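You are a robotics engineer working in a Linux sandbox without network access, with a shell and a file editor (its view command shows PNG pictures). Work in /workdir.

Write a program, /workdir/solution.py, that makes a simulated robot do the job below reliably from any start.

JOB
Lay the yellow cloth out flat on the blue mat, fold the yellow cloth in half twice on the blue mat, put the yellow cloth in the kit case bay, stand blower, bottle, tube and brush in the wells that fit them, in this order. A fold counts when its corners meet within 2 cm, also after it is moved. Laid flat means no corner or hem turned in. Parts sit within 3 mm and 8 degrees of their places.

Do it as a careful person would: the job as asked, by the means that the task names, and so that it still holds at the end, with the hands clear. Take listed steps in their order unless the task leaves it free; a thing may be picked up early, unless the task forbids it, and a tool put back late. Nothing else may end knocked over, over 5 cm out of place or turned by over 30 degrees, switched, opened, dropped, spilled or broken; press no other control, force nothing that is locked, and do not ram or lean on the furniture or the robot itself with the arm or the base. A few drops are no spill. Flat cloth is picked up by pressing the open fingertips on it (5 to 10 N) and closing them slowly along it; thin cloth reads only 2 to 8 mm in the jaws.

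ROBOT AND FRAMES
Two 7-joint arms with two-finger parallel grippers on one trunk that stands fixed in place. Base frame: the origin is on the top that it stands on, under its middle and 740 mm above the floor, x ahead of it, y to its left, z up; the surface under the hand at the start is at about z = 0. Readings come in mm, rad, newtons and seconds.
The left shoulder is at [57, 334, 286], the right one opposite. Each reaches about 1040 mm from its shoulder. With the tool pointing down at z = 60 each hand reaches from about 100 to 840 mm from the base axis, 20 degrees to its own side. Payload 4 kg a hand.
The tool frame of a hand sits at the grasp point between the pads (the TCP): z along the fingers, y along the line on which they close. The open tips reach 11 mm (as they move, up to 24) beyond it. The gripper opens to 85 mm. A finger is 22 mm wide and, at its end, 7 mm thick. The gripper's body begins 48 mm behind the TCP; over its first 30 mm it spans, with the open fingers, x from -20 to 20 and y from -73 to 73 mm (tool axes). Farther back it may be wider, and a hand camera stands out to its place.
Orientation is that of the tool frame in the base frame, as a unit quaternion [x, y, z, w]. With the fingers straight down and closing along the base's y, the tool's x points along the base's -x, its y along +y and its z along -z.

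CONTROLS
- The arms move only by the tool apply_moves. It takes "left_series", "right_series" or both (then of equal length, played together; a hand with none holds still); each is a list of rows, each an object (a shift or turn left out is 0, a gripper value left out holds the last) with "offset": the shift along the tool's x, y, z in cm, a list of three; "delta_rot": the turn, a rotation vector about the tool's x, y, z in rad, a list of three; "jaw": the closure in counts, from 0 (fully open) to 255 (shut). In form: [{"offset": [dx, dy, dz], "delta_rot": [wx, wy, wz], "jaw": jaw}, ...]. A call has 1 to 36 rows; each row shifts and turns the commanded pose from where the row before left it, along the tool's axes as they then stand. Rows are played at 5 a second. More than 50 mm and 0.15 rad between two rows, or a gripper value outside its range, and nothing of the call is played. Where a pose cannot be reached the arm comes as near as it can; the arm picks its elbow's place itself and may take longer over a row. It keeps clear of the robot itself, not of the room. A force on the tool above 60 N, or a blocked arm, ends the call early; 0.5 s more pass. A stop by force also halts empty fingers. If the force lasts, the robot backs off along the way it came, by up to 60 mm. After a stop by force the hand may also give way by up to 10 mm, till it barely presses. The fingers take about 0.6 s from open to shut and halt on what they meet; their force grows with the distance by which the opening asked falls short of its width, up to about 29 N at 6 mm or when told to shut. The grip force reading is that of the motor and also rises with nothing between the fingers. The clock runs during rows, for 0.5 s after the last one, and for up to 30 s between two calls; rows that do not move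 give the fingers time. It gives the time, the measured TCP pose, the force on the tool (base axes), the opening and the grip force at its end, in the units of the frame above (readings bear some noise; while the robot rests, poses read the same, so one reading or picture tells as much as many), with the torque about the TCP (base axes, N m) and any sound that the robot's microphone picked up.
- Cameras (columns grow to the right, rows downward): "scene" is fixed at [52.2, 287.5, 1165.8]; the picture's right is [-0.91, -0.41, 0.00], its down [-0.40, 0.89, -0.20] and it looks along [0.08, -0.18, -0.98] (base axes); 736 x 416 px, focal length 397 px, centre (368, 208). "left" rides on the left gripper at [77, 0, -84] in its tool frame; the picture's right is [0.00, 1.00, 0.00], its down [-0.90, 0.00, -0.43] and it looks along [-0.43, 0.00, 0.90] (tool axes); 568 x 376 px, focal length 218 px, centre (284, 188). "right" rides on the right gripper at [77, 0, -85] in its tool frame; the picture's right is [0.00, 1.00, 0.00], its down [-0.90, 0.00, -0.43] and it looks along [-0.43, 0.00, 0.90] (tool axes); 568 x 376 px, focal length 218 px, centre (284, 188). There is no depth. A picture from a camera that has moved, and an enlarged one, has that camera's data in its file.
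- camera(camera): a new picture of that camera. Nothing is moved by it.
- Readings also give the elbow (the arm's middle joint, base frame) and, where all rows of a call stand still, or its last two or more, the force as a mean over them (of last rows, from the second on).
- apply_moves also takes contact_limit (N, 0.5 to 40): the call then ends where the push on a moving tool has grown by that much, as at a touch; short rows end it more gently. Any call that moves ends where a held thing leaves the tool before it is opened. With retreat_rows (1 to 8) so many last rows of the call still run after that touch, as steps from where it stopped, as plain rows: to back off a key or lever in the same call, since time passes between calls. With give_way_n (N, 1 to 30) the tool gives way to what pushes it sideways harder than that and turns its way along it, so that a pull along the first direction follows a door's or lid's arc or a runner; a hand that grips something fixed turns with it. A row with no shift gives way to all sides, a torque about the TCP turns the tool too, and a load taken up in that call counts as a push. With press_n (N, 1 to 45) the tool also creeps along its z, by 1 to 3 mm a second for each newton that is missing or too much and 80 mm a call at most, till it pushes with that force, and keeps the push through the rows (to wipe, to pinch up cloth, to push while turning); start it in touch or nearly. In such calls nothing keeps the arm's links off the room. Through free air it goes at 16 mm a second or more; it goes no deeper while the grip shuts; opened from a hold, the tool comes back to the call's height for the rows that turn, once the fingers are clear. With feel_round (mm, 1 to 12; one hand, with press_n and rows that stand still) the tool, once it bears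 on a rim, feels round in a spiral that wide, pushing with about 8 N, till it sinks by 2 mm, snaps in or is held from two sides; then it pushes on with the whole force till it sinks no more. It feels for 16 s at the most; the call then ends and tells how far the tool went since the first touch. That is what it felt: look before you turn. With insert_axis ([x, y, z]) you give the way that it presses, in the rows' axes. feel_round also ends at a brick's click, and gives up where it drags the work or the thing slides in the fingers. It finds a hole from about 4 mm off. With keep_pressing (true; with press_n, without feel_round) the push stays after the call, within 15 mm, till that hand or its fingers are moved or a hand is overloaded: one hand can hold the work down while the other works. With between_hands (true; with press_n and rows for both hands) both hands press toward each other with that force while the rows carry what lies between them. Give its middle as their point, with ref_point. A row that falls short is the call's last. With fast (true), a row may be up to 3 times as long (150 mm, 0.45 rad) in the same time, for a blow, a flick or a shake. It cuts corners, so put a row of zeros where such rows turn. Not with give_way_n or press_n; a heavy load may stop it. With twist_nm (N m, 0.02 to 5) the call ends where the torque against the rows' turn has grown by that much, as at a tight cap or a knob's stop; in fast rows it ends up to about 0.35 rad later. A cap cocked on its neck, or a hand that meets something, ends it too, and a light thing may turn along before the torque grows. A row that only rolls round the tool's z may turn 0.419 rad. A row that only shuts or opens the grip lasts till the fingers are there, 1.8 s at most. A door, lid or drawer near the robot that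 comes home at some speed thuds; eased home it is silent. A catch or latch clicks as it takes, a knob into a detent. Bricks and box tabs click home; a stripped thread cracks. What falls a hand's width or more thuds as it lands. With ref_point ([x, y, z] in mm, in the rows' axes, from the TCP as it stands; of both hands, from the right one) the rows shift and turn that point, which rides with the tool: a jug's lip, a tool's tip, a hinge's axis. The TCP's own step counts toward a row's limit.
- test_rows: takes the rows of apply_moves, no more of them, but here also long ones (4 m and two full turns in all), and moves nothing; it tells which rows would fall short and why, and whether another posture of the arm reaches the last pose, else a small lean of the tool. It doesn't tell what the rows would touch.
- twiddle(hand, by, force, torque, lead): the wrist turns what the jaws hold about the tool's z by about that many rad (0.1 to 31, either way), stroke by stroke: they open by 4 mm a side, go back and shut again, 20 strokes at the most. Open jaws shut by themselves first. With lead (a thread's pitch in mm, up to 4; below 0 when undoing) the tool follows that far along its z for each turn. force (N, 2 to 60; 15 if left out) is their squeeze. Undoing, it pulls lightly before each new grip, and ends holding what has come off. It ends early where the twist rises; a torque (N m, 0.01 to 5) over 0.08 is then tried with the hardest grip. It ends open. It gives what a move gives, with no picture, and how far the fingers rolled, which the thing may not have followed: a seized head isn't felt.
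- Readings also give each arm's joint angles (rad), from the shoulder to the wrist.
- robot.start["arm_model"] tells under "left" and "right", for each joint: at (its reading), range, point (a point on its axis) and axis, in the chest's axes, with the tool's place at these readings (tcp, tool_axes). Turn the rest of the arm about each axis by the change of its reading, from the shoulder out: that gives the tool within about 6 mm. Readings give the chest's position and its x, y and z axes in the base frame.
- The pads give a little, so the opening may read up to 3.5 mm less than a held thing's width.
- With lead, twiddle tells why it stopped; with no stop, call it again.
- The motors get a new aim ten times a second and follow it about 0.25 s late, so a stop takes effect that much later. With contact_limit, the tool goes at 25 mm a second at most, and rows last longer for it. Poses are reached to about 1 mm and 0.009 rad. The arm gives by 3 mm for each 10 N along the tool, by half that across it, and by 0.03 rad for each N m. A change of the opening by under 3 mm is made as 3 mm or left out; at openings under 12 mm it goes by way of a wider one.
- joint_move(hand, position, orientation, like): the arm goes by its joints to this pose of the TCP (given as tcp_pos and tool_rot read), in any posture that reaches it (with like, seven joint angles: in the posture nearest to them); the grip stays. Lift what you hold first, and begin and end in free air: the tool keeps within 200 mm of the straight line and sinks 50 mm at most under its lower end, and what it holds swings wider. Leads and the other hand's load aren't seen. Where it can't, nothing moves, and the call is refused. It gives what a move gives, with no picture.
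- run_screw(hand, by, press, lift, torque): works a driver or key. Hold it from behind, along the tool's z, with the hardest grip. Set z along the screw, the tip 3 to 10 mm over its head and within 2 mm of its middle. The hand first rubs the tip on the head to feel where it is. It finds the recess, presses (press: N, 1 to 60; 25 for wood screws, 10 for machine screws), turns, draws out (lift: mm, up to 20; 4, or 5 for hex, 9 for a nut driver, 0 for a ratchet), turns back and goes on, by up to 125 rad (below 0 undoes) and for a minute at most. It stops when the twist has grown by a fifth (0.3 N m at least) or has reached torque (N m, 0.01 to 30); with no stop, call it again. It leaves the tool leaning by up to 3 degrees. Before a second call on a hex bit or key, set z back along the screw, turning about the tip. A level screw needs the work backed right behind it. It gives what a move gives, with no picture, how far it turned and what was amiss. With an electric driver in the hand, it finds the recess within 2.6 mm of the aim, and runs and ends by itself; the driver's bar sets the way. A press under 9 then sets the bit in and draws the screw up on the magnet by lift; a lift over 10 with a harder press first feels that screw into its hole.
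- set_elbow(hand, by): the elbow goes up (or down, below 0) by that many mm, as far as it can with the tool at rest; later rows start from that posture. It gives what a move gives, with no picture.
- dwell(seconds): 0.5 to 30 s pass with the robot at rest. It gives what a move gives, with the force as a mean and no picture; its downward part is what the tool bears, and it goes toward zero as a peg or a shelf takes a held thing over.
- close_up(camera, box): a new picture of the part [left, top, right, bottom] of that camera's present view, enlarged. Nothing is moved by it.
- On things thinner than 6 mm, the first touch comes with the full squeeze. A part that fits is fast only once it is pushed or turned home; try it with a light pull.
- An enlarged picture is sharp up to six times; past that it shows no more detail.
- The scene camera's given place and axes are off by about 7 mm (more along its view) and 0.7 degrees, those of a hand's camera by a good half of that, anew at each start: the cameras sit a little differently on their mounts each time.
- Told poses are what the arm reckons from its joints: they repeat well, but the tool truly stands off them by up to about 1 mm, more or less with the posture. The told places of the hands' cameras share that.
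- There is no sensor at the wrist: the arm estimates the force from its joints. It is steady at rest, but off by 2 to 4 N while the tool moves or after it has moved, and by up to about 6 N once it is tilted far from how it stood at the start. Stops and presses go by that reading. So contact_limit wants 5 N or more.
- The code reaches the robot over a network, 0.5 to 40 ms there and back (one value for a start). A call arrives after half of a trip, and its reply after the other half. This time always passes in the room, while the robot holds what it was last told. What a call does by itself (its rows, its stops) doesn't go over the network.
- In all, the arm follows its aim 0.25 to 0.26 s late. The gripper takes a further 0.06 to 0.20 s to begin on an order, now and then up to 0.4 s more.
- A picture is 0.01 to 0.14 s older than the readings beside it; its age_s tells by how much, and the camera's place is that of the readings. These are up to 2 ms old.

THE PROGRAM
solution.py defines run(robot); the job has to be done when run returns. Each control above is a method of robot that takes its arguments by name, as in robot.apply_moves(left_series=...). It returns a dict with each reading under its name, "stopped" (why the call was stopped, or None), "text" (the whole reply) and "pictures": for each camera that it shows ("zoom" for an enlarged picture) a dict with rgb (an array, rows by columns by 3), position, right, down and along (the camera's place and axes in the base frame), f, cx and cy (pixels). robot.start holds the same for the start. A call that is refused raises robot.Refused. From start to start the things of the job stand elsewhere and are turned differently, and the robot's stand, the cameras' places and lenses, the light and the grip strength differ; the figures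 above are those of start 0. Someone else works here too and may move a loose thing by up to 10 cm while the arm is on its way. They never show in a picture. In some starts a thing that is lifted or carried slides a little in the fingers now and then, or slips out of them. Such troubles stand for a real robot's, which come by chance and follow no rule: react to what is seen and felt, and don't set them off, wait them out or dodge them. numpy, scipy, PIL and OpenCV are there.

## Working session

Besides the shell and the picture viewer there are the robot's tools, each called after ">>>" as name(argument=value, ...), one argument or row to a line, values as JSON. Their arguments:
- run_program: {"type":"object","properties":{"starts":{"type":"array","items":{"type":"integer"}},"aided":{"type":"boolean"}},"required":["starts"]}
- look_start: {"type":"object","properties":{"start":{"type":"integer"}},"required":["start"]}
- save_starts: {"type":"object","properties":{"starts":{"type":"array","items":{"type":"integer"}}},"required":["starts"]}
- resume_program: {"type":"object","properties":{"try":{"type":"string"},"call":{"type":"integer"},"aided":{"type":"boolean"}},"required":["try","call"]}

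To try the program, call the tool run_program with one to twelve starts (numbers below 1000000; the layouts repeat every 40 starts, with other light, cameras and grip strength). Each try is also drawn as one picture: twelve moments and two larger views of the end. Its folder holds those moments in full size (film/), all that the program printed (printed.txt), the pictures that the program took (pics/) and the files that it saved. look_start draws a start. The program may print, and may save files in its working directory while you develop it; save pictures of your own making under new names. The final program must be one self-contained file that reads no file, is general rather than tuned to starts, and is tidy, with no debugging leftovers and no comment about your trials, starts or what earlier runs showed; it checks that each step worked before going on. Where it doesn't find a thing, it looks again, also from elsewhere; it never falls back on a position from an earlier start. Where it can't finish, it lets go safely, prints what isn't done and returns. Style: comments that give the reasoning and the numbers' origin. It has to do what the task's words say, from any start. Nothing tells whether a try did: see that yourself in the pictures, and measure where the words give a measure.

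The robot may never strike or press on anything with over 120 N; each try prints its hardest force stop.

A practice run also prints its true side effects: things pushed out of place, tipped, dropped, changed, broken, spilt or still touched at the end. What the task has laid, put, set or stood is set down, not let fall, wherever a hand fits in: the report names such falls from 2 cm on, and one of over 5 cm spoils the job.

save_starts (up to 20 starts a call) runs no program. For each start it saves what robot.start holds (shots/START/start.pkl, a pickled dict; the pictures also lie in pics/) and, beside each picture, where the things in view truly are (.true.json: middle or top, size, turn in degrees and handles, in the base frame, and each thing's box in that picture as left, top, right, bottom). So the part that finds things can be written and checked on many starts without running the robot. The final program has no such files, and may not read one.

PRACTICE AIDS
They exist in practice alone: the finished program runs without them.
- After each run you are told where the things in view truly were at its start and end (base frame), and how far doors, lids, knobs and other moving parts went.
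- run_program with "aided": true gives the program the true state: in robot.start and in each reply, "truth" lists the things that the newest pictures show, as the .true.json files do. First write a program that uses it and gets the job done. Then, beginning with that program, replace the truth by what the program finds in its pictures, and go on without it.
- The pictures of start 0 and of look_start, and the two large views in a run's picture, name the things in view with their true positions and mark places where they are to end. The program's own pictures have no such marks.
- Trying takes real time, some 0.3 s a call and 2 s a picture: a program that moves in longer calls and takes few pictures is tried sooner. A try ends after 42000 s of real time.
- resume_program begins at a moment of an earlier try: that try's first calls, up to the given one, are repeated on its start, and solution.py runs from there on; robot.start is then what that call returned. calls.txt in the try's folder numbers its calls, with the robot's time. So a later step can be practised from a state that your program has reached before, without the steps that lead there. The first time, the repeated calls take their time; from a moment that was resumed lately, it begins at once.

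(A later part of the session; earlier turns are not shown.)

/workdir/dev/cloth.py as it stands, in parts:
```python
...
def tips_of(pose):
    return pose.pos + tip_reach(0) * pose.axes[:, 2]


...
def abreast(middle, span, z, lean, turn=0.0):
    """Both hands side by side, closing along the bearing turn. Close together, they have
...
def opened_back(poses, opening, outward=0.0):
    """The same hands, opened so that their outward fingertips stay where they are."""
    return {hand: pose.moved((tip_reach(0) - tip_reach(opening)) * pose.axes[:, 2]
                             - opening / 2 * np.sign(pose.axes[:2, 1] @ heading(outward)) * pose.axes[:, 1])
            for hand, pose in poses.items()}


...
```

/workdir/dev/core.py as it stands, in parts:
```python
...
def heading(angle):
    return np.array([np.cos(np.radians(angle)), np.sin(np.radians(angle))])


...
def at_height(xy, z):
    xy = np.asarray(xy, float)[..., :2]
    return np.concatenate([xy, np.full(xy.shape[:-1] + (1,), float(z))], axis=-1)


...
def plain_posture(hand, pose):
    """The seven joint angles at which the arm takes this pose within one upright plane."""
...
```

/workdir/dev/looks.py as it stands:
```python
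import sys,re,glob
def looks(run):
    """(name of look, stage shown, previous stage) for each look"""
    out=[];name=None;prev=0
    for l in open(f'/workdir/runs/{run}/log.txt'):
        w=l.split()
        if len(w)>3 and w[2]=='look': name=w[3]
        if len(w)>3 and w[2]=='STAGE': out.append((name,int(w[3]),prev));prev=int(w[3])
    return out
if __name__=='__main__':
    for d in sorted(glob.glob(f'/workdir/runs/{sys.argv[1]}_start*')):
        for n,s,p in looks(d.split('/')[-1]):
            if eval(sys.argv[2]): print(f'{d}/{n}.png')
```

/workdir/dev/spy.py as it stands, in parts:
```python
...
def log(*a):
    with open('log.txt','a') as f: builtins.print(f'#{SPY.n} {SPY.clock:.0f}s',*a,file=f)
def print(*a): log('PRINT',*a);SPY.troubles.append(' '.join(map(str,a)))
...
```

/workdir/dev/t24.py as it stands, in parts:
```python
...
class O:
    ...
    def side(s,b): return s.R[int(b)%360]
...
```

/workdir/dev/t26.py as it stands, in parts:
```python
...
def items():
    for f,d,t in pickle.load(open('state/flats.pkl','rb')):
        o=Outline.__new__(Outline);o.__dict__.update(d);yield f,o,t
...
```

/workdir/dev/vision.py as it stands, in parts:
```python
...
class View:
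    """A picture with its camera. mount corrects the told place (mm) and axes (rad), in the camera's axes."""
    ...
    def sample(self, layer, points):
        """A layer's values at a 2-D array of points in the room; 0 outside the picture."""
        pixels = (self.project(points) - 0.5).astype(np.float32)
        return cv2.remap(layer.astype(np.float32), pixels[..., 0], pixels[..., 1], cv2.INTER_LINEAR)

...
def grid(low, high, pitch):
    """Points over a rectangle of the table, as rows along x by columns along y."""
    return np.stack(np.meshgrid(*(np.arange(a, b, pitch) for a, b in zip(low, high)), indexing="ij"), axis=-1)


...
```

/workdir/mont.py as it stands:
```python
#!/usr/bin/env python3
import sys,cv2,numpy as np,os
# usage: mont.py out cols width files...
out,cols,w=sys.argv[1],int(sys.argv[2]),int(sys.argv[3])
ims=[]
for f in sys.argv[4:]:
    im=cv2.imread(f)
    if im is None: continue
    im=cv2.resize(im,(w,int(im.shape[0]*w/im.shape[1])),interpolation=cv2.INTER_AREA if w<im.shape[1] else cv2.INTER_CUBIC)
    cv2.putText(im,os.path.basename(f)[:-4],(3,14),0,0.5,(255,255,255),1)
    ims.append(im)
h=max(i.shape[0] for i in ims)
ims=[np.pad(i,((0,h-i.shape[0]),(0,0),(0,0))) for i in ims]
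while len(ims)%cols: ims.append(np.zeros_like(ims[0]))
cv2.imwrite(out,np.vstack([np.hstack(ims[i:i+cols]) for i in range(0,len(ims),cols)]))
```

```bash
cd /workdir; for s in 0 40 20 60; do echo == $s; ./fl 058_start$s 150 | sed 's/^#[0-9]* [0-9]*s //' | grep -vE "^ready|^slid|^released" | awk '/^corner/{printf "%s ",$3;next}{print}' | cut -c1-150 | head -34; done
```

```text
== 0
STAGE 1 [[199,200,15],[201,-103,3],[503,-111,3],[500,201,1]] t15 o0.94 
[545,200] [552,-108] shut [[251,206,11],[253,-102,3],[552,-97,27],[540,203,0]] t27 o0.94  [542,189,5] [2.0, 2.0]
hung [[512,101,18],[209,91,27],[218,92,340],[508,97,308]] t340 o0.1  [502,96,316] [2.0, 2.0]
half [[511,32,12],[207,24,3],[219,-205,144],[507,-202,112]] t144 o0.77  [500,-203,120] [2.0, 2.0]
[510,34] [205,24] arch 1 [16,19]
close [[511,32,12],[207,24,3],[217,0,83],[505,0,55]] t83 o0.45  [499,4,63] [2.0, 2.0]
[509,29] [205,26] landed [[512,38,6],[208,26,1],[216,18,33],[502,9,6]] t33 o0.46 MISS1 34 [497,13,13] [2.0, 2.0]
[518,33] [211,28] sides [[159,151],[318,306]] 10.3 0 0.503 -8
STAGE 2 [[513,38,5],[208,25,2],[206,43,1],[505,31,20]] t20 o0.5 MISS1 18
pinch [2.0, 1.5]
dragged [[556,32,-1],[252,35,2],[253,59,1],[548,43,13]] t14 o0.5 MISS1 24 [475,31,69] [37.2, 36.7]
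[555,43] [555,-110] shut [[542,27,6],[257,36,2],[258,58,1],[549,51,22]] t26 o0.5 MISS1 30 [542,32,5] [2.0, 2.0]
hung [[594,59,314],[615,66,26],[595,88,22],[594,84,331]] t335 o0.05 MISS1 30 [594,65,313] [2.0, 2.0]
half [[289,61,121],[503,58,4],[506,84,7],[289,85,138]] t142 o0.37 MISS1 29 [289,66,120] [2.0, 2.0]
[507,83] [504,-79] arch 1 [22,22]
close [[470,60,62],[503,58,4],[506,84,7],[478,85,78]] t84 o0.25 MISS1 31 MISS2 83 [470,65,62] [2.0, 2.0]
[505,83] [502,-80] landed [[484,60,12],[504,56,3],[506,84,6],[492,84,28]] t33 o0.26 MISS1 26 MISS2 39 [483,65,12] [2.0, 2.0]
[506,83] [501,-84] sides [[160,151],[170,169]] 10.4 0 0.276 -14
STAGE 0 [[515,57,1],[504,56,2],[506,84,6],[510,84,14]] t19 o0.28 MISS1 11 MISS2 31
== 40
STAGE 1 [[504,-109,1],[199,-96,1],[203,212,7],[499,199,2]] t12 o0.97 
[546,202] [551,-109] shut [[543,-104,7],[256,-104,1],[252,204,7],[543,199,-12]] t19 o0.94  [543,191,6] [0.0, 2.1]
T: the cloths end wasnt taken by its faces
sides [[291,299],[307,311]] 5.1 0 0.952 18
STAGE 0 [[544,-107,-16],[256,-104,1],[252,204,7],[543,199,-12]] t13 o0.94 
STAGE 1 [[527,-118,1],[213,-112,1],[218,196,1],[516,197,1]] t10 o0.96 
[546,197] [549,-119] shut [[543,-113,6],[250,-113,1],[252,200,1],[541,194,0]] t17 o0.95  [542,186,4] [1.6, 2.1]
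hung [[205,95,317],[208,87,24],[517,112,24],[509,96,313]] t329 o0.08  [505,96,316] [2.1, 2.1]
half [[206,-202,122],[210,30,1],[518,26,1],[508,-203,117]] t134 o0.76  [504,-203,120] [2.1, 2.1]
[514,27] [207,26] arch 0 [16,16]
close [[207,-19,64],[210,30,1],[518,26,1],[511,-20,60]] t77 o0.48 MISS1 80 [507,-18,63] [2.1, 2.1]
[513,28] [208,28] landed [[207,12,13],[210,30,1],[517,29,1],[510,11,10]] t24 o0.48 MISS1 22 [506,13,12] [2.1, 2.1]
[519,30] [189,12] sides [[153,151],[318,310]] 6.4 0 0.498 -12
STAGE 2 [[202,24,15],[209,31,1],[517,29,1],[510,20,20]] t20 o0.5 MISS1 22
pinch [3.2, 2.3]
dragged [[249,31,14],[253,35,1],[554,36,1],[550,25,16]] t16 o0.48 MISS1 19 [475,16,69] [37.3, 36.8]
[556,36] [559,-120] shut [[262,42,14],[261,41,1],[553,31,26],[554,26,32]] t32 o0.48 MISS1 13 [542,25,6] [2.8, 2.1]
hung [[571,94,34],[611,84,27],[595,72,337],[594,67,342]] t342 o0.06 MISS1 42 [594,66,314] [2.1, 2.1]
half [[502,97,1],[506,84,9],[291,71,143],[290,67,148]] t148 o0.37 MISS1 16 [290,66,120] [2.1, 2.1]
[510,98] [533,-54] [497,98] [519,-55] arch 0 [22,25]
close [[498,94,1],[500,81,8],[454,93,82],[456,88,87]] t87 o0.25 MISS1 15 MISS2 96 [444,88,61] [2.1, 2.1]
[501,97] [498,-57] close [[498,94,1],[500,81,8],[458,92,82],[459,87,87]] t87 o0.26 MISS1 15 MISS2 95 [448,87,61] [2.1, 2.1]
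[501,97] [500,-57] landed [[508,92,1],[511,76,11],[490,92,32],[492,87,37]] t37 o0.26 MISS1 19 MISS2 40 [478,87,12] [2.1, 2.1]
[505,98] [498,-58] sides [[156,158],[158,157]] 6.3 0 0.259 -6
STAGE 3 [[510,94,1],[516,80,7],[511,94,10],[508,88,22]] t22 o0.26 MISS1 16 MISS2 22
pushed [[549,91,-1],[555,77,6],[550,91,10],[547,84,22]] t22 o0.26 MISS1 17 MISS2 24 [392,5,67] [85.1, 85.1]
[555,92] [563,-65] shut [[549,85,18],[554,69,28],[551,86,23],[552,85,28]] t44 o0.23 MISS1 18 MISS2 20 [543,81,7] [2.8, 3.2]
laid [[425,432,26],[429,416,37],[426,433,31],[427,432,36]] t53 o0.21 MISS1 18 MISS2 20 [422,428,14] [2.3, 2.8]
sides [[156,162],[160,159]] 8.4 0 0.264 -57
STAGE 4 [[444,434,5],[454,420,9],[447,437,10],[443,433,21]] t21 o0.26 MISS1 18 MISS2 21
== 20
STAGE 1 [[478,-134,2],[449,177,11],[144,154,1],[169,-145,2]] t12 o0.96 
[551,173] [551,-132] shut [[547,-133,18],[548,180,20],[250,187,1],[243,-121,8]] t20 o0.97  [542,162,5] [2.0, 1.7]
hung [[205,94,330],[514,94,333],[521,114,20],[216,94,16]] t333 o0.1  [499,95,316] [1.7, 1.7]
half [[206,-203,134],[513,-203,138],[524,29,1],[217,34,5]] t138 o0.78  [499,-203,120] [1.7, 1.7]
[523,28] [215,32] arch 1 [18,19]
close [[217,3,74],[526,1,77],[525,35,1],[217,30,5]] t77 o0.48  [511,-6,62] [1.7, 1.7]
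[525,35] [214,28] close [[217,0,74],[525,9,76],[525,36,1],[217,30,5]] t76 o0.48 MISS1 80 [509,1,62] [1.7, 1.7]
[525,36] [213,28] landed [[217,15,24],[523,25,25],[524,37,1],[217,31,5]] t25 o0.49 MISS1 27 [509,17,11] [1.7, 1.7]
[530,36] [212,32] sides [[152,157],[318,310]] 4.8 0 0.507 -1
STAGE 2 [[216,39,2],[527,40,4],[524,39,1],[216,32,4]] t13 o0.5 MISS1 7
pinch [4.3, 3.3]
dragged [[245,41,1],[552,41,-5],[550,40,-6],[245,34,4]] t13 o0.5 MISS1 8 [474,23,69] [37.3, 37.3]
[553,41] [554,-116] shut [[255,47,1],[552,28,29],[547,37,18],[252,36,4]] t29 o0.49 MISS1 15 [541,29,6] [2.3, 2.0]
hung [[585,92,28],[593,65,338],[593,74,327],[598,68,16]] t338 o0.05 MISS1 30 [593,66,313] [2.0, 2.0]
half [[497,105,2],[287,65,145],[288,74,133],[511,74,4]] t145 o0.37 MISS1 34 [288,66,120] [2.0, 2.0]
[500,103] [516,-66] arch 1 [20,22]
close [[499,105,2],[476,84,85],[471,93,74],[512,74,3]] t85 o0.25 MISS1 34 MISS2 90 [465,86,62] [2.0, 2.0]
[502,104] [512,-66] landed [[499,106,1],[493,84,35],[488,93,24],[513,74,3]] t35 o0.26 MISS1 35 MISS2 41 [482,86,13] [2.0, 2.0]
[502,106] [511,-66] sides [[153,155],[154,171]] 10.2 0 0.261 -14
STAGE 0 [[499,106,1],[507,93,16],[502,97,2],[514,74,1]] t28 o0.26 MISS1 26 MISS2 35
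== 60
STAGE 1 [[202,219,7],[498,198,5],[509,-105,3],[201,-88,2]] t12 o0.95 
[547,203] [551,-102] shut [[261,235,5],[549,191,21],[546,-105,13],[240,-73,2]] t21 o0.96  [542,192,5] [1.6, 1.6]
hung [[539,114,34],[499,93,333],[205,94,325],[237,102,12]] t333 o0.11  [500,96,316] [1.6, 1.6]
half [[536,20,7],[497,-204,137],[205,-204,130],[234,35,2]] t137 o0.78  [500,-203,120] [1.6, 1.6]
[534,22] [231,34] arch 1 [16,18]
close [[539,31,6],[522,-2,78],[228,4,69],[233,24,2]] t78 o0.46  [523,-10,62] [1.6, 1.6]
[537,32] [231,26] close [[539,31,6],[524,7,77],[231,-3,71],[233,24,2]] t77 o0.46 MISS1 76 [525,-1,62] [1.6, 1.6]
[537,32] [231,26] landed [[538,32,3],[523,23,27],[230,12,20],[232,31,1]] t28 o0.47 MISS1 30 [524,15,12] [1.6, 1.6]
[537,33] [218,32] sides [[173,149],[319,308]] 7.5 0 0.526 9
STAGE 0 [[539,31,2],[532,39,6],[233,66,1],[232,33,1]] t14 o0.51 MISS1 33
```

```bash
cd /workdir; for s in 66 18 19 16; do echo == $s; ./fl 058_start$s 150 | sed 's/^#[0-9]* [0-9]*s //' | grep -vE "^ready|^released|^close" | awk '/^corner/{printf "%s ",$3;next}{print}' | cut -c1-150 | head -34; done; python3 mont.py pics/a.png 1 1500 runs/058_start0/side.png >/dev/null; python3 -c "
from PIL import Image; print(Image.open('/workdir/runs/058_start0/side.png').size)"
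```

```text
== 66
STAGE 1 [[222,-135,17],[526,-126,2],[522,176,1],[219,170,1]] t17 o0.96 
slid [[251,-140,17],[554,-124,2],[545,175,-11],[242,165,1]] t17 o0.95  [519,161,70] [0.0, 0.0]
[601,224] [550,-138] T: the cloths end doesnt overhang the table
sides [[301,309],[308,313]] 9.1 0 0.987 20
STAGE 1 [[251,-140,17],[554,-124,2],[545,175,-11],[242,165,1]] t17 o0.95 
[549,175] [550,-137] shut [[256,-134,17],[549,-123,22],[542,171,6],[255,173,1]] t22 o0.94  [541,164,5] [1.9, 1.7]
hung [[208,110,31],[217,93,335],[508,95,318],[512,95,32]] t335 o0.09  [502,95,317] [1.9, 1.7]
half [[205,18,17],[219,-205,139],[507,-204,122],[510,22,1]] t139 o0.75  [501,-203,120] [1.9, 1.7]
[510,22] [203,31] arch 0 [17,18]
[510,22] [202,20] landed [[204,23,2],[216,9,29],[506,6,15],[511,24,1]] t29 o0.45 MISS1 33 [500,5,13] [1.9, 1.7]
[513,24] [175,5] sides [[158,160],[318,309]] 15.1 1 0.519 -17
STAGE 0 [[203,23,1],[209,44,7],[510,29,14],[512,24,1]] t15 o0.49 MISS1 23
== 18
STAGE 1 [[149,-101,7],[451,-99,1],[456,200,1],[160,201,6]] t14 o0.94 
slid [[197,-119,7],[499,-99,-5],[492,198,0],[190,187,8]] t15 o0.95  [471,183,71] [0.0, 0.0]
[500,197] [494,-113] shut [[215,-122,7],[496,-100,12],[502,191,25],[204,185,8]] t25 o0.94  [492,186,5] [1.9, 1.9]
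hung [[146,94,35],[167,94,324],[457,92,339],[452,107,30]] t339 o0.11  [452,95,316] [1.9, 1.9]
half [[148,13,7],[169,-203,128],[456,-204,143],[451,25,4]] t143 o0.75  [453,-203,120] [1.9, 1.9]
[455,27] [152,16] arch 1 [17,16]
[457,22] [149,14] landed [[147,20,8],[161,1,20],[450,15,32],[452,19,1]] t32 o0.47 MISS1 31 [446,5,11] [1.9, 1.9]
[459,2] [160,18] sides [[160,159],[322,305]] 10.4 0 0.518 -22
STAGE 2 [[146,20,4],[156,31,16],[453,37,5],[454,19,3]] t20 o0.51 MISS1 19
pinch [1.9, 4.3]
dragged [[193,19,5],[217,43,14],[504,38,-6],[501,18,-3]] t16 o0.52 MISS1 35 [424,19,68] [37.2, 36.9]
[507,36] [501,-124] shut [[198,21,5],[222,45,15],[496,36,16],[498,14,20]] t26 o0.5 MISS1 35 [492,25,6] [2.5, 2.5]
hung [[548,59,12],[518,83,47],[544,78,325],[544,57,330]] t333 o0.06 MISS1 52 [544,68,314] [2.5, 2.5]
half [[468,68,1],[437,109,1],[238,78,133],[239,57,138]] t141 o0.4 MISS1 51 [238,68,121] [2.5, 2.5]
[447,105] [476,-57] hung [[559,63,12],[531,99,45],[544,78,325],[545,57,330]] t333 o0.05 MISS1 56 [545,68,313] [2.5, 2.5]
half [[465,70,1],[437,111,3],[239,78,133],[240,57,138]] t140 o0.39 MISS1 50 [239,68,121] [2.5, 2.5]
[448,107] [473,-56] arch 1 [24,19]
[469,70] [459,-54] landed [[471,65,5],[445,113,3],[429,103,22],[431,81,26]] t31 o0.27 MISS1 48 MISS2 59 [424,93,12] [2.5, 2.5]
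[445,113] [448,-55] sides [[169,148],[169,173]] 10.3 1 0.279 -1
STAGE 0 [[471,67,1],[443,114,2],[454,108,1],[458,88,3]] t21 o0.29 MISS1 25 MISS2 55
== 19
STAGE 1 [[497,-113,1],[513,194,1],[201,210,1],[199,-101,12]] t13 o0.96 
slid [[549,-110,-1],[553,196,-5],[241,208,1],[241,-103,12]] t13 o0.97  [519,184,70] [0.0, 0.0]
[600,246] [551,-110] T: the cloths end doesnt overhang the table
sides [[304,309],[316,306]] 7.0 0 0.996 19
STAGE 1 [[549,-110,-1],[553,196,-5],[241,208,1],[241,-103,12]] t13 o0.97 
[550,198] [551,-110] shut [[549,-108,21],[551,196,18],[249,206,1],[251,-105,12]] t22 o0.96  [540,187,5] [8.8, 1.7]
hung [[206,94,336],[503,91,341],[526,89,29],[216,112,25]] t341 o0.11  [500,96,317] [6.3, 1.7]
half [[207,-204,140],[501,-205,146],[523,22,1],[214,25,11]] t146 o0.75  [499,-203,121] [6.3, 1.7]
[521,22] [211,30] arch 0 [18,20]
[522,24] [212,21] landed [[216,11,29],[512,15,36],[524,24,1],[216,30,7]] t36 o0.48 MISS1 38 [509,5,13] [6.3, 1.7]
[525,25] [221,24] sides [[153,152],[317,310]] 5.5 0 0.502 -7
STAGE 2 [[215,38,1],[522,27,8],[524,24,1],[215,31,2]] t14 o0.5 MISS1 8
pinch [2.7, 3.1]
dragged [[254,42,1],[552,26,2],[552,25,-3],[245,23,2]] t14 o0.5 MISS1 21 [473,7,69] [36.8, 37.2]
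[550,26] [551,-130] shut [[257,40,1],[551,25,27],[549,24,21],[248,21,2]] t27 o0.5 MISS1 21 [540,14,6] [2.3, 2.3]
hung [[584,91,23],[593,76,337],[594,76,331],[585,65,18]] t337 o0.04 MISS1 26 [593,66,314] [2.3, 2.1]
half [[508,99,1],[288,75,145],[288,75,139],[514,84,1]] t145 o0.38 MISS1 16 [287,66,122] [2.3, 2.1]
[511,98] [517,-58] arch 0 [19,20]
[517,97] [516,-58] [517,97] [516,-58] landed [[522,94,1],[510,96,33],[507,95,27],[526,81,1]] t33 o0.26 MISS1 14 MISS2 39 [498,86,12] [2.3, 2.1]
[524,98] [521,-61] sides [[156,156],[156,161]] 5.3 0 0.26 -1
STAGE 3 [[523,96,1],[521,100,10],[521,99,2],[527,83,1]] t20 o0.26 MISS1 14 MISS2 20
pushed [[551,95,-1],[550,100,9],[550,98,2],[555,82,-2]] t22 o0.26 MISS1 14 MISS2 22 [390,15,66] [82.7, 82.7]
[553,98] [556,-62] shut [[551,93,25],[552,98,31],[551,97,28],[552,79,30]] t38 o0.23 MISS1 15 MISS2 19 [540,87,5] [3.6, 3.6]
laid [[426,433,35],[426,439,41],[426,437,38],[427,419,40]] t49 o0.21 MISS1 15 MISS2 20 [419,427,13] [3.1, 2.7]
sides [[160,154],[161,166]] 7.9 0 0.268 -69
STAGE 4 [[453,435,5],[450,443,13],[450,441,6],[454,425,8]] t24 o0.26 MISS1 10 MISS2 19
== 16
STAGE 1 [[217,194,4],[520,169,1],[522,-125,1],[216,-107,1]] t11 o0.94 
slid [[251,205,4],[556,172,-11],[549,-123,1],[239,-97,1]] t10 o0.95  [522,168,70] [0.0, 0.0]
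[550,178] [548,-125] shut [[266,207,4],[548,161,14],[548,-121,17],[254,-100,1]] t22 o0.93  [543,167,5] [1.6, 2.0]
hung [[538,102,35],[493,95,327],[215,94,330],[236,103,20]] t337 o0.11  [500,96,316] [1.6, 2.0]
half [[538,18,2],[492,-203,130],[216,-204,135],[235,27,1]] t139 o0.75  [500,-202,120] [1.6, 2.0]
[537,24] [234,26] arch 1 [16,16]
[541,26] [236,21] [540,26] [237,21] landed [[540,30,2],[521,15,22],[243,12,24],[236,18,1]] t29 o0.46 MISS1 31 [529,10,12] [1.6, 2.0]
[543,25] [249,22] sides [[165,148],[319,297]] 8.0 0 0.502 12
STAGE 2 [[540,30,1],[529,29,13],[234,43,2],[236,17,1]] t14 o0.5 MISS1 26
pinch [2.4, 1.6]
dragged [[552,20,-7],[543,24,10],[258,42,3],[253,7,1]] t16 o0.5 MISS1 35 [476,21,69] [36.9, 37.6]
[555,27] [556,-124] shut [[549,20,15],[548,26,15],[265,33,3],[262,-2,1]] t28 o0.5 MISS1 35 [543,17,5] [2.4, 2.8]
hung [[596,67,324],[595,73,323],[576,71,26],[594,35,26]] t338 o0.06 MISS1 40 [595,64,313] [2.4, 2.8]
half [[291,68,131],[290,74,130],[506,81,1],[503,42,2]] t145 o0.38 MISS1 39 [290,64,120] [2.4, 2.8]
[508,80] [503,-86] arch 1 [20,22]
[503,80] [502,-86] landed [[488,65,22],[488,71,21],[506,81,3],[504,40,2]] t35 o0.25 MISS1 36 MISS2 41 [483,61,12] [2.4, 2.8]
[553,130] [506,-87] sides [[155,164],[172,169]] 11.9 0 0.281 -7
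STAGE 0 [[516,68,1],[508,76,8],[504,83,1],[504,42,1]] t19 o0.28 MISS1 29 MISS2 41
(800, 1584)
```

```bash
cd /workdir; ls runs/058_start19/pics | tail -130 | grep -v json | tr '\n' ' ' | head -c 1500; echo; grep -E "released|look o" runs/058_start19/log.txt | cut -c1-60
```

```text
280_right.png 281_scene.png 282_zoom.png 283_zoom.png 285_scene.png 286_zoom.png 287_zoom.png 289_scene.png 290_zoom.png 291_zoom.png 293_left.png 294_right.png 295_scene.png 298_left.png 299_right.png 302_zoom.png 303_zoom.png 306_zoom.png 307_zoom.png 314_scene.png 318_zoom.png 319_zoom.png 320_left.png 321_right.png 322_scene.png 324_scene.png 327_scene.png 329_left.png 330_right.png 331_scene.png 332_zoom.png 333_zoom.png 335_scene.png 336_zoom.png 337_zoom.png 339_scene.png 340_zoom.png 341_zoom.png 343_scene.png 344_zoom.png 345_zoom.png 347_left.png 348_right.png 349_scene.png 352_left.png 353_right.png 356_zoom.png 357_zoom.png 360_zoom.png 361_zoom.png 365_left.png 366_scene.png 370_zoom.png 371_zoom.png 372_left.png 373_right.png 374_scene.png 376_scene.png 379_scene.png 383_left.png 384_right.png 387_zoom.png 388_zoom.png 391_zoom.png 392_zoom.png 
#35 35s look o00
#83 83s look o01
#128 161s look o02
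#185 272s look o03
#206 302s look o04
#232 330s look o05
#263 367s released [[215,38,1],[522,27,8],[524,24,1],[215,31
#275 377s look o06
#316 441s released [[523,96,1],[521,100,10],[521,99,2],[527,
#328 453s look o07
#359 501s look o08
```

View /workdir/runs/058_start19/side.png

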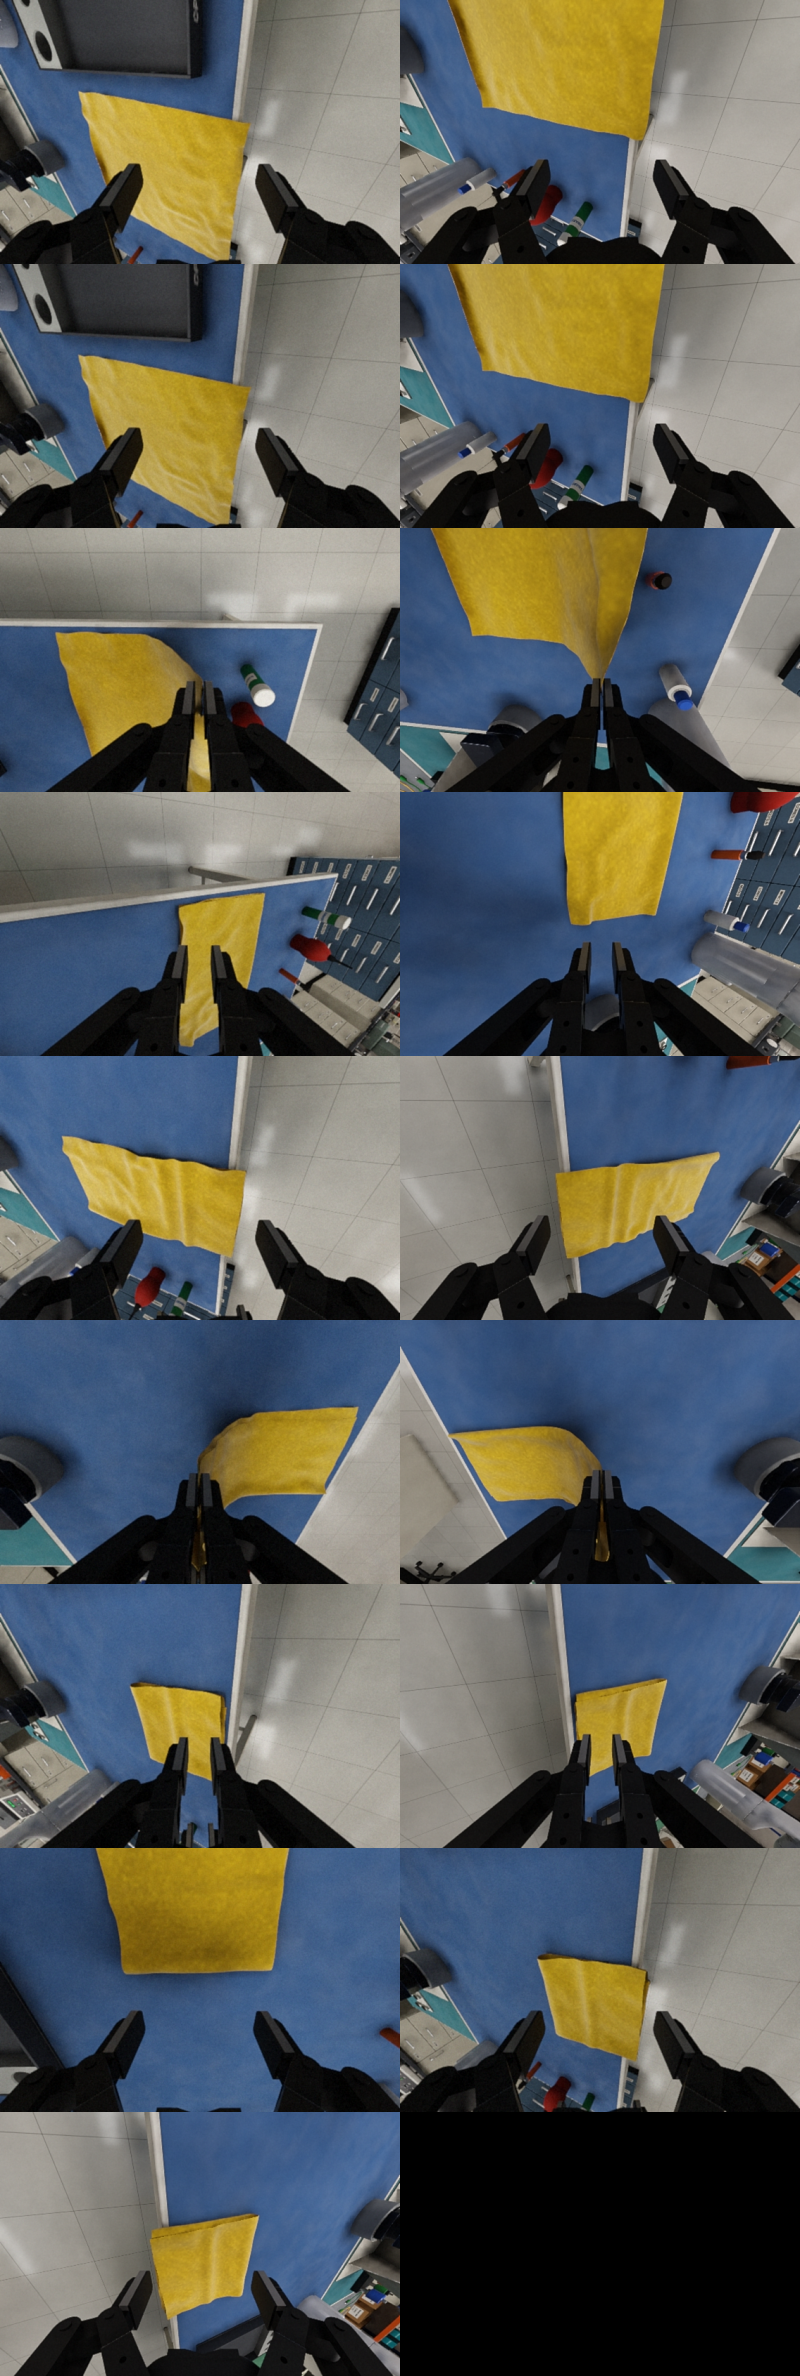

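```bash
cd /workdir/dev; cat corners.py | head -30; cat off.py | head -34; cat > t34.py <<'EOF'
from fake import *
import pickle,sys,cv2
def load(f):
    D=pickle.load(open(f,'rb'));return [View(*d) for d in D[:-1]],D[-1]
rows=[]
for f in sys.argv[1:]:
    vs,t=load('/workdir/runs/'+f+'.pkl');C=np.array(t['own_corners']);
    groups=[C[:,:2].mean(0)] if cdist(C,C).max()<80 else [C[C[:,0]<C[:,0].mean(),:2].mean(0),C[C[:,0]>C[:,0].mean(),:2].mean(0)]
    for g in groups:
        ims=[]
        for v in vs:
            pts=grid(g-45,g+45,.4)[::-1,::-1]
            im=np.ascontiguousarray(np.dstack([v.sample(v.picture['rgb'][...,k],at_height(pts,3)) for k in range(3)]).astype(np.uint8))
            for q in C:
                p=v.position+(q-v.position)*(v.position[2]-3)/(v.position[2]-q[2]);cv2.circle(im,tuple(int(x) for x in((pts[0,0]-p[:2])/.4)[::-1]),2,(255,0,255),1)
            ims.append(im)
        rows.append(np.hstack(ims))
cv2.imwrite('/workdir/pics/a.png',np.vstack(rows)[...,::-1])
EOF
grep -n "^class View" -A32 vision.py; grep -E "look o" ../runs/058_start{0,16,18,20}/log.txt | tail -30 | awk -F: '{print $1,$2}' | cut -c9-70 | tr '\n' ';'
```

```text
# corners.py out RUN cond : rectified crops round the true corners
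from off import *
from looks import looks
import pickle,sys
G=code('core','vision');View,grid,at_height=G['View'],G['grid'],G['at_height']
rows=[]
for d in sorted(glob.glob(f'/workdir/runs/{sys.argv[2]}_start*')):
    for n,s,p in looks(d.split('/')[-1]):
        st=int(d.split('start')[1])
        if not eval(sys.argv[3]): continue
        *V,T=pickle.load(open(f'{d}/{n}.pkl','rb'));V=[View(*v) for v in V];C=np.array(T['own_corners']);row=[]
        spots=C if s<2 and p==0 else [C[np.argmin(C[:,0])],C[np.argmax(C[:,0])]] if p==1 else [C.mean(0)]
        for c in spots:
            H=40;pts=grid(c[:2]-H,c[:2]+H,H/90)[::-1,::-1]
            v=min([v for v in V if v.shows(c) and v.clear_of_hand(c)] or V,key=lambda v:np.linalg.norm(v.position-c)/v.f)
            im=np.ascontiguousarray(np.dstack([v.sample(v.picture['rgb'][...,k],at_height(pts,2)) for k in range(3)]).astype(np.uint8))
            for q in C:
                u=v.on_plane(v.project(q),2);cv2.circle(im,tuple(int(x) for x in((pts[0,0]-u)*90/H)[::-1]),3,(255,0,255),1)
            cv2.putText(im,f'{st}{n} z{c[2]:.0f}',(2,12),0,.42,(255,255,255),1);row.append(im)
        rows+=row
save(sys.argv[1],tile(rows,8))
import json,cv2,numpy as np,glob
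def load(f):
    f=f[:-4] if f.endswith('.png') else f
    p={k:(np.array(v,float) if isinstance(v,list) else v) for k,v in json.load(open(f+'.json')).items()}
    p['rgb']=cv2.imread(f+'.png')[...,::-1].copy();return p
def truth(s): return {t['name']:t for t in json.load(open(f'/workdir/shots/{s}/pics/000_scene.true.json'))['things']}
def proj(p,P):
    d=np.asarray(P,float)-p['position'];z=d@p['along']
    return np.stack([p['cx']+p['f']*(d@p['right'])/z,p['cy']+p['f']*(d@p['down'])/z],-1)
def samp(p,P):
    m=proj(p,P).astype(np.float32)-.5
    return cv2.remap(p['rgb'],m[...,0],m[...,1],cv2.INTER_CUBIC)
def save(name,im): cv2.imwrite('/workdir/pics/'+name+'.png',np.ascontiguousarray(im[...,::-1]))
def tile(ims,cols):
    h=max(i.shape[0] for i in ims);w=max(i.shape[1] for i in ims)
    ims=[np.pad(i,((0,h-i.shape[0]),(0,w-i.shape[1]),(0,0))) for i in ims]
    while len(ims)%cols: ims.append(np.zeros_like(ims[0]))
    return np.vstack([np.hstack(ims[i:i+cols]) for i in range(0,len(ims),cols)])
def code(*names):
    g={'__name__':'__main__'}
    exec('\n'.join(open(f'/workdir/dev/{n}.py').read() for n in names),g);return g
def draw_outline(G,o,half=190,scale=1.5,k=0,centre=None):
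    c=o.middle if centre is None else centre
    pts=G['grid'](c-half,c+half,1/scale)[::-1,::-1]
    im=np.ascontiguousarray(samp(dict(position=o.views[k].position,right=o.views[k].axes[:,0],down=o.views[k].axes[:,1],along=o.views[k].axes[:,2],f=o.views[k].f,cx=o.views[k].centre[0],cy=o.views[k].centre[1],rgb=o.views[k].picture['rgb']),G['at_height'](pts,1)))
    px=lambda p:tuple(int(round(v)) for v in((pts[0,0]-p)*scale)[::-1])
    for p in o.line[::2]: cv2.circle(im,px(p),0,(255,255,255),1)
    for q in o.corners:
        good=abs(q.angle-90)<15
        for e in(q.before,q.after): cv2.line(im,px(e.start),px(e.end),(255,0,0) if good else (0,255,0),1)
        cv2.putText(im,f'{q.angle:.0f} {q.before.length:.0f}/{q.after.length:.0f}',px(q.tip),0,.4,(255,255,255),1)
    return im,px
4:class View:
5-    """A picture with its camera. mount corrects the told place (mm) and axes (rad), in the camera's axes."""
6-
7-    def __init__(self, camera, picture, mount, mat_hue=None):
8-        self.camera, self.picture, self.mat_hue = camera, picture, mat_hue
9-        told = np.column_stack([picture["right"], picture["down"], picture["along"]])
10-        self.axes = told @ Rotation.from_rotvec(mount[3:]).as_matrix()
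11-        self.position = picture["position"] + told @ mount[:3]
12-        self.f, self.centre = picture["f"], np.array([picture["cx"], picture["cy"]])
13-        self.size = np.array(picture["rgb"].shape[1::-1])
14-
15-    def project(self, points):
16-        local = (np.asarray(points, float) - self.position) @ self.axes
17-        return self.centre + self.f * local[..., :2] / np.maximum(local[..., 2:], 1.0)
18-
19-    def on_plane(self, pixels, z):
20-        flat = (np.asarray(pixels, float) - self.centre) / self.f
21-        rays = at_height(flat, 1.0) @ self.axes.T
22-        return (self.position + rays * (z - self.position[2]) / rays[..., 2:])[..., :2]
23-
24-    def shows(self, points):
25-        pixels = self.project(points)
26-        return np.all((pixels > 1) & (pixels < self.size - 1), axis=-1)
27-
28-    def clear_of_hand(self, points, gap=0.28):
29-        """Whether the fingers leave these points in sight. As slopes off the camera's axis, their
30-        tips begin 0.11 to 0.16 below it, and fully open they stand 0.28 to either side."""
31-        slopes = (self.project(points) - self.centre) / self.f
32-        return (slopes[..., 1] < 0.09) | (np.abs(slopes[..., 0]) < gap) & (slopes[..., 1] < 0.65)
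33-
34-    def sample(self, layer, points):
35-        """A layer's values at a 2-D array of points in the room; 0 outside the picture."""
36-        pixels = (self.project(points) - 0.5).astype(np.float32)
058_start0/log.txt #108 121s look o01;058_start0/log.txt #154 208s look o02;058_start0/log.txt #176 241s look o03;058_start0/log.txt #224 299s look o04;058_start0/log.txt #276 368s look o05;058_start0/log.txt #339 487s look o06;058_start16/log.txt #34 32s look o00;058_start16/log.txt #95 103s look o01;058_start16/log.txt #141 202s look o02;058_start16/log.txt #163 235s look o03;058_start16/log.txt #178 252s look o04;058_start16/log.txt #230 310s look o05;058_start16/log.txt #282 385s look o06;058_start16/log.txt #348 499s look o07;058_start18/log.txt #33 30s look o00;058_start18/log.txt #83 83s look o01;058_start18/log.txt #135 186s look o02;058_start18/log.txt #181 274s look o03;058_start18/log.txt #203 307s look o04;058_start18/log.txt #252 372s look o05;058_start18/log.txt #309 449s look o06;058_start20/log.txt #33 29s look o00;058_start20/log.txt #69 57s look o01;058_start20/log.txt #116 147s look o02;058_start20/log.txt #138 187s look o03;058_start20/log.txt #162 232s look o04;058_start20/log.txt #177 246s look o05;058_start20/log.txt #229 308s look o06;058_start20/log.txt #278 373s look o07;058_start20/log.txt #301 422s look o08;
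```

```bash
cd /workdir/dev; python3 t34.py 058_start0/o04 058_start16/o05 058_start18/o05 058_start0/o05 058_start20/o07
```

```text
(no output)
```

View /workdir/pics/a.png

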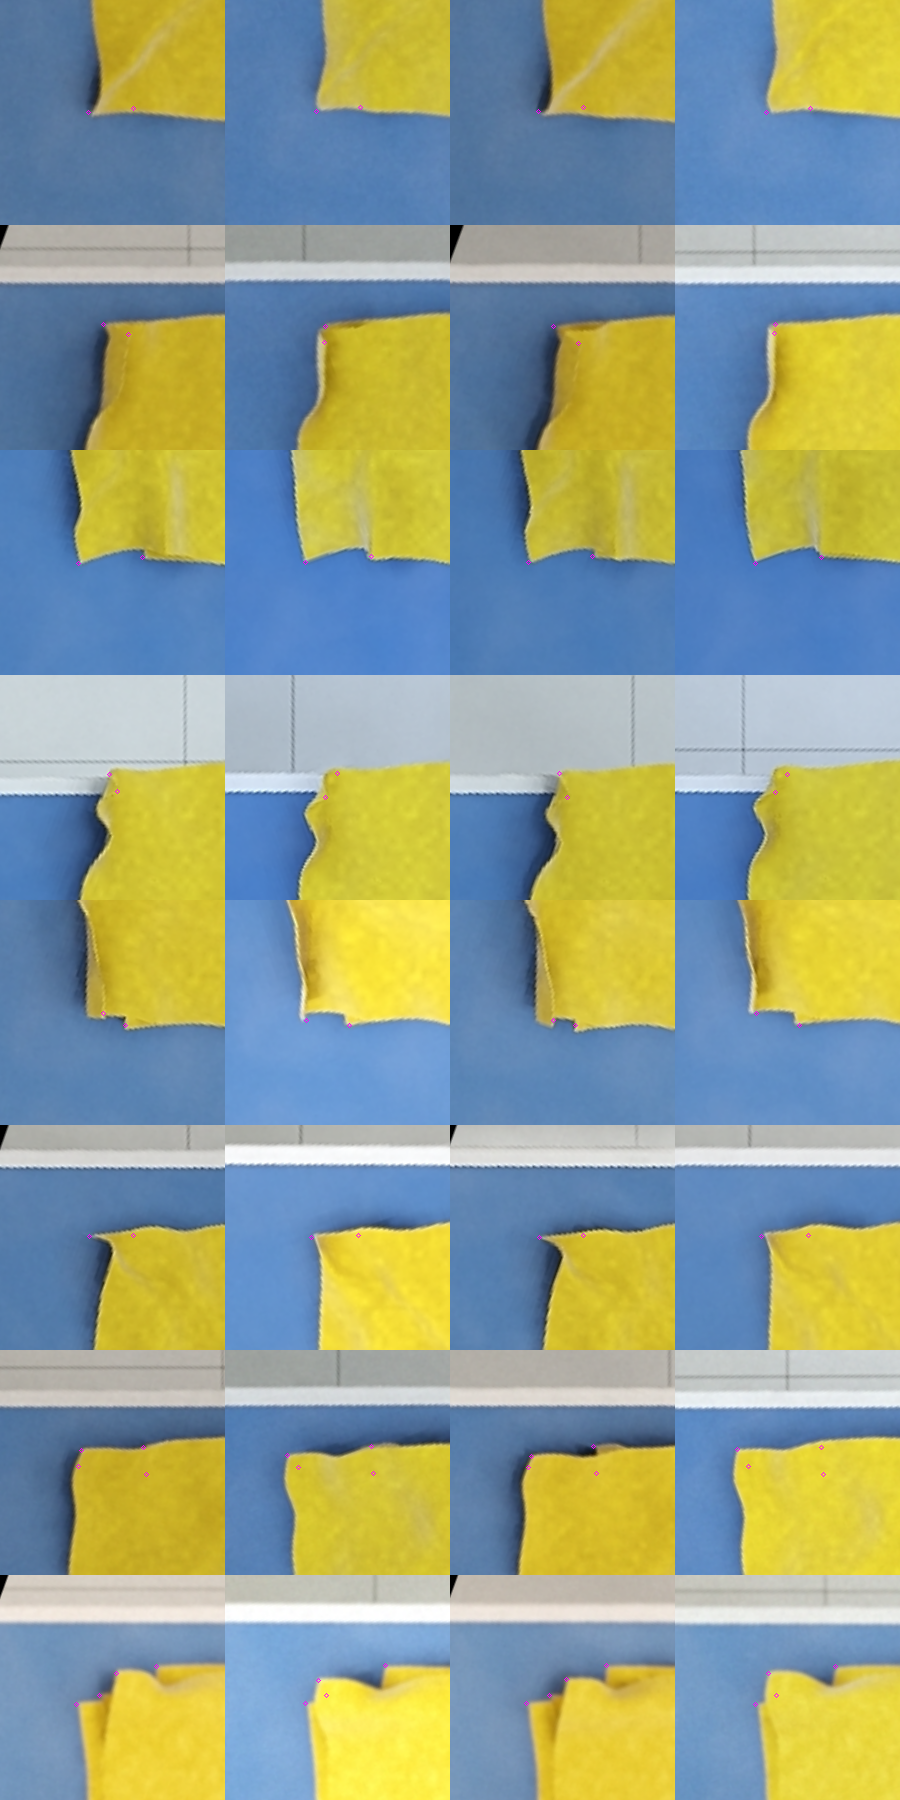

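```bash
cd /workdir; grep -h OFF runs/058_start*/log.txt | head; cd dev; cat > t35.py <<'EOF'
from fake import *
for x in (359,309):
  for short,z,lean in((15,62,26),(0,12,28)):
    P=abreast(np.array([x,9.-short]),286,z,lean*heading(90),-90)
    print(x,z,[(h,tips_of(p).round(),p.lean.round(),p.yaw,plain_posture(h,p).round()) for h,p in P.items()])
  Q=opened_back(P,18,90);print([(q.pos-P[h].pos).round(1) for h,q in Q.items()])
EOF
python3 t35.py; cd ..; grep -E "landed|released" runs/058_start60/log.txt | cut -c1-20; ls runs/058_start60/pics | grep png | tail -42 | tr '\n' ' '; ls runs/058_start60/*.pkl | tr '\n' ' ' | sed 's/runs.058_start60.//g'
```

```text
#190 312s OFF left True [-1.7,3.0,2.5] [0.1,-0.2]
359 62 [('left', array([502.,  -6.,  62.]), array([ 0., 26.]), 180, array([ 23.,  41.,   0.,  98., -42.,  37.,  10.])), ('right', array([216.,  -6.,  62.]), array([ 0., 26.]), -180, array([ 72.,  43.,   0.,  95.,   9.,  67., -77.]))]
359 12 [('left', array([502.,   9.,  12.]), array([ 0., 28.]), 180, array([ 20.,  47.,   0., 102., -54.,  33.,  26.])), ('right', array([216.,   9.,  12.]), array([ 0., 28.]), -180, array([ 73.,  51.,   0.,  91.,   9.,  65., -78.]))]
[array([ 0. , -7.9,  4.3]), array([ 0. , -7.9,  4.3])]
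309 62 [('left', array([452.,  -6.,  62.]), array([ 0., 26.]), 180, array([ 26.,  37.,   0., 108., -48.,  32.,  15.])), ('right', array([166.,  -6.,  62.]), array([ 0., 26.]), -180, array([ 77.,  41.,   0.,  98.,   6.,  66., -81.]))]
309 12 [('left', array([452.,   9.,  12.]), array([ 0., 28.]), 180, array([ 23.,  44.,   0., 111., -64.,  29.,  35.])), ('right', array([166.,   9.,  12.]), array([ 0., 28.]), -180, array([ 78.,  50.,   0.,  94.,   6.,  64., -82.]))]
[array([ 0. , -7.9,  4.3]), array([ 0. , -7.9,  4.3])]
#174 242s landed [[5
#180 246s released [
189_scene.png 190_zoom.png 191_zoom.png 193_scene.png 194_zoom.png 195_zoom.png 197_scene.png 198_zoom.png 199_zoom.png 201_left.png 202_right.png 203_scene.png 206_left.png 207_right.png 210_zoom.png 211_zoom.png 215_zoom.png 216_zoom.png 221_zoom.png 222_zoom.png 232_zoom.png 233_zoom.png 240_zoom.png 241_zoom.png 253_zoom.png 255_zoom.png 257_zoom.png 259_zoom.png 261_zoom.png 263_zoom.png 265_zoom.png 267_zoom.png 269_zoom.png 272_zoom.png 274_zoom.png 280_scene.png 284_left.png 285_right.png 290_zoom.png 291_zoom.png 294_zoom.png 295_zoom.png c149.pkl c150.pkl c163.pkl c164.pkl c167.pkl c168.pkl c171.pkl c172.pkl c175.pkl c176.pkl o00.pkl o01.pkl o02.pkl o03.pkl o04.pkl o05.pkl scan0.pkl scan1.pkl 
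```

```bash
cd /workdir; for s in 60 66 19 16; do python3 - <<EOF
import re,glob,os
L=open('runs/058_start$s/calls.txt').read().split('\n')
t=[float(re.search(r'(\d+)s',l).group(1)) for l in open('runs/058_start$s/log.txt') if ' landed ' in l][0]
z=[int(l.split()[0]) for l in L if l and 'close_up' in l and abs(float(l.split()[1])-t)<1]
print($s,t,z)
EOF
done; python3 mont.py pics/a.png 4 420 runs/058_start60/pics/{194,195,198,199}_zoom.png runs/058_start60/pics/20{1_left,2_right}.png
```

```text
60 242.0 [175, 176]
66 312.0 [224, 225]
19 364.0 [258, 259]
16 294.0 [212, 213]
```

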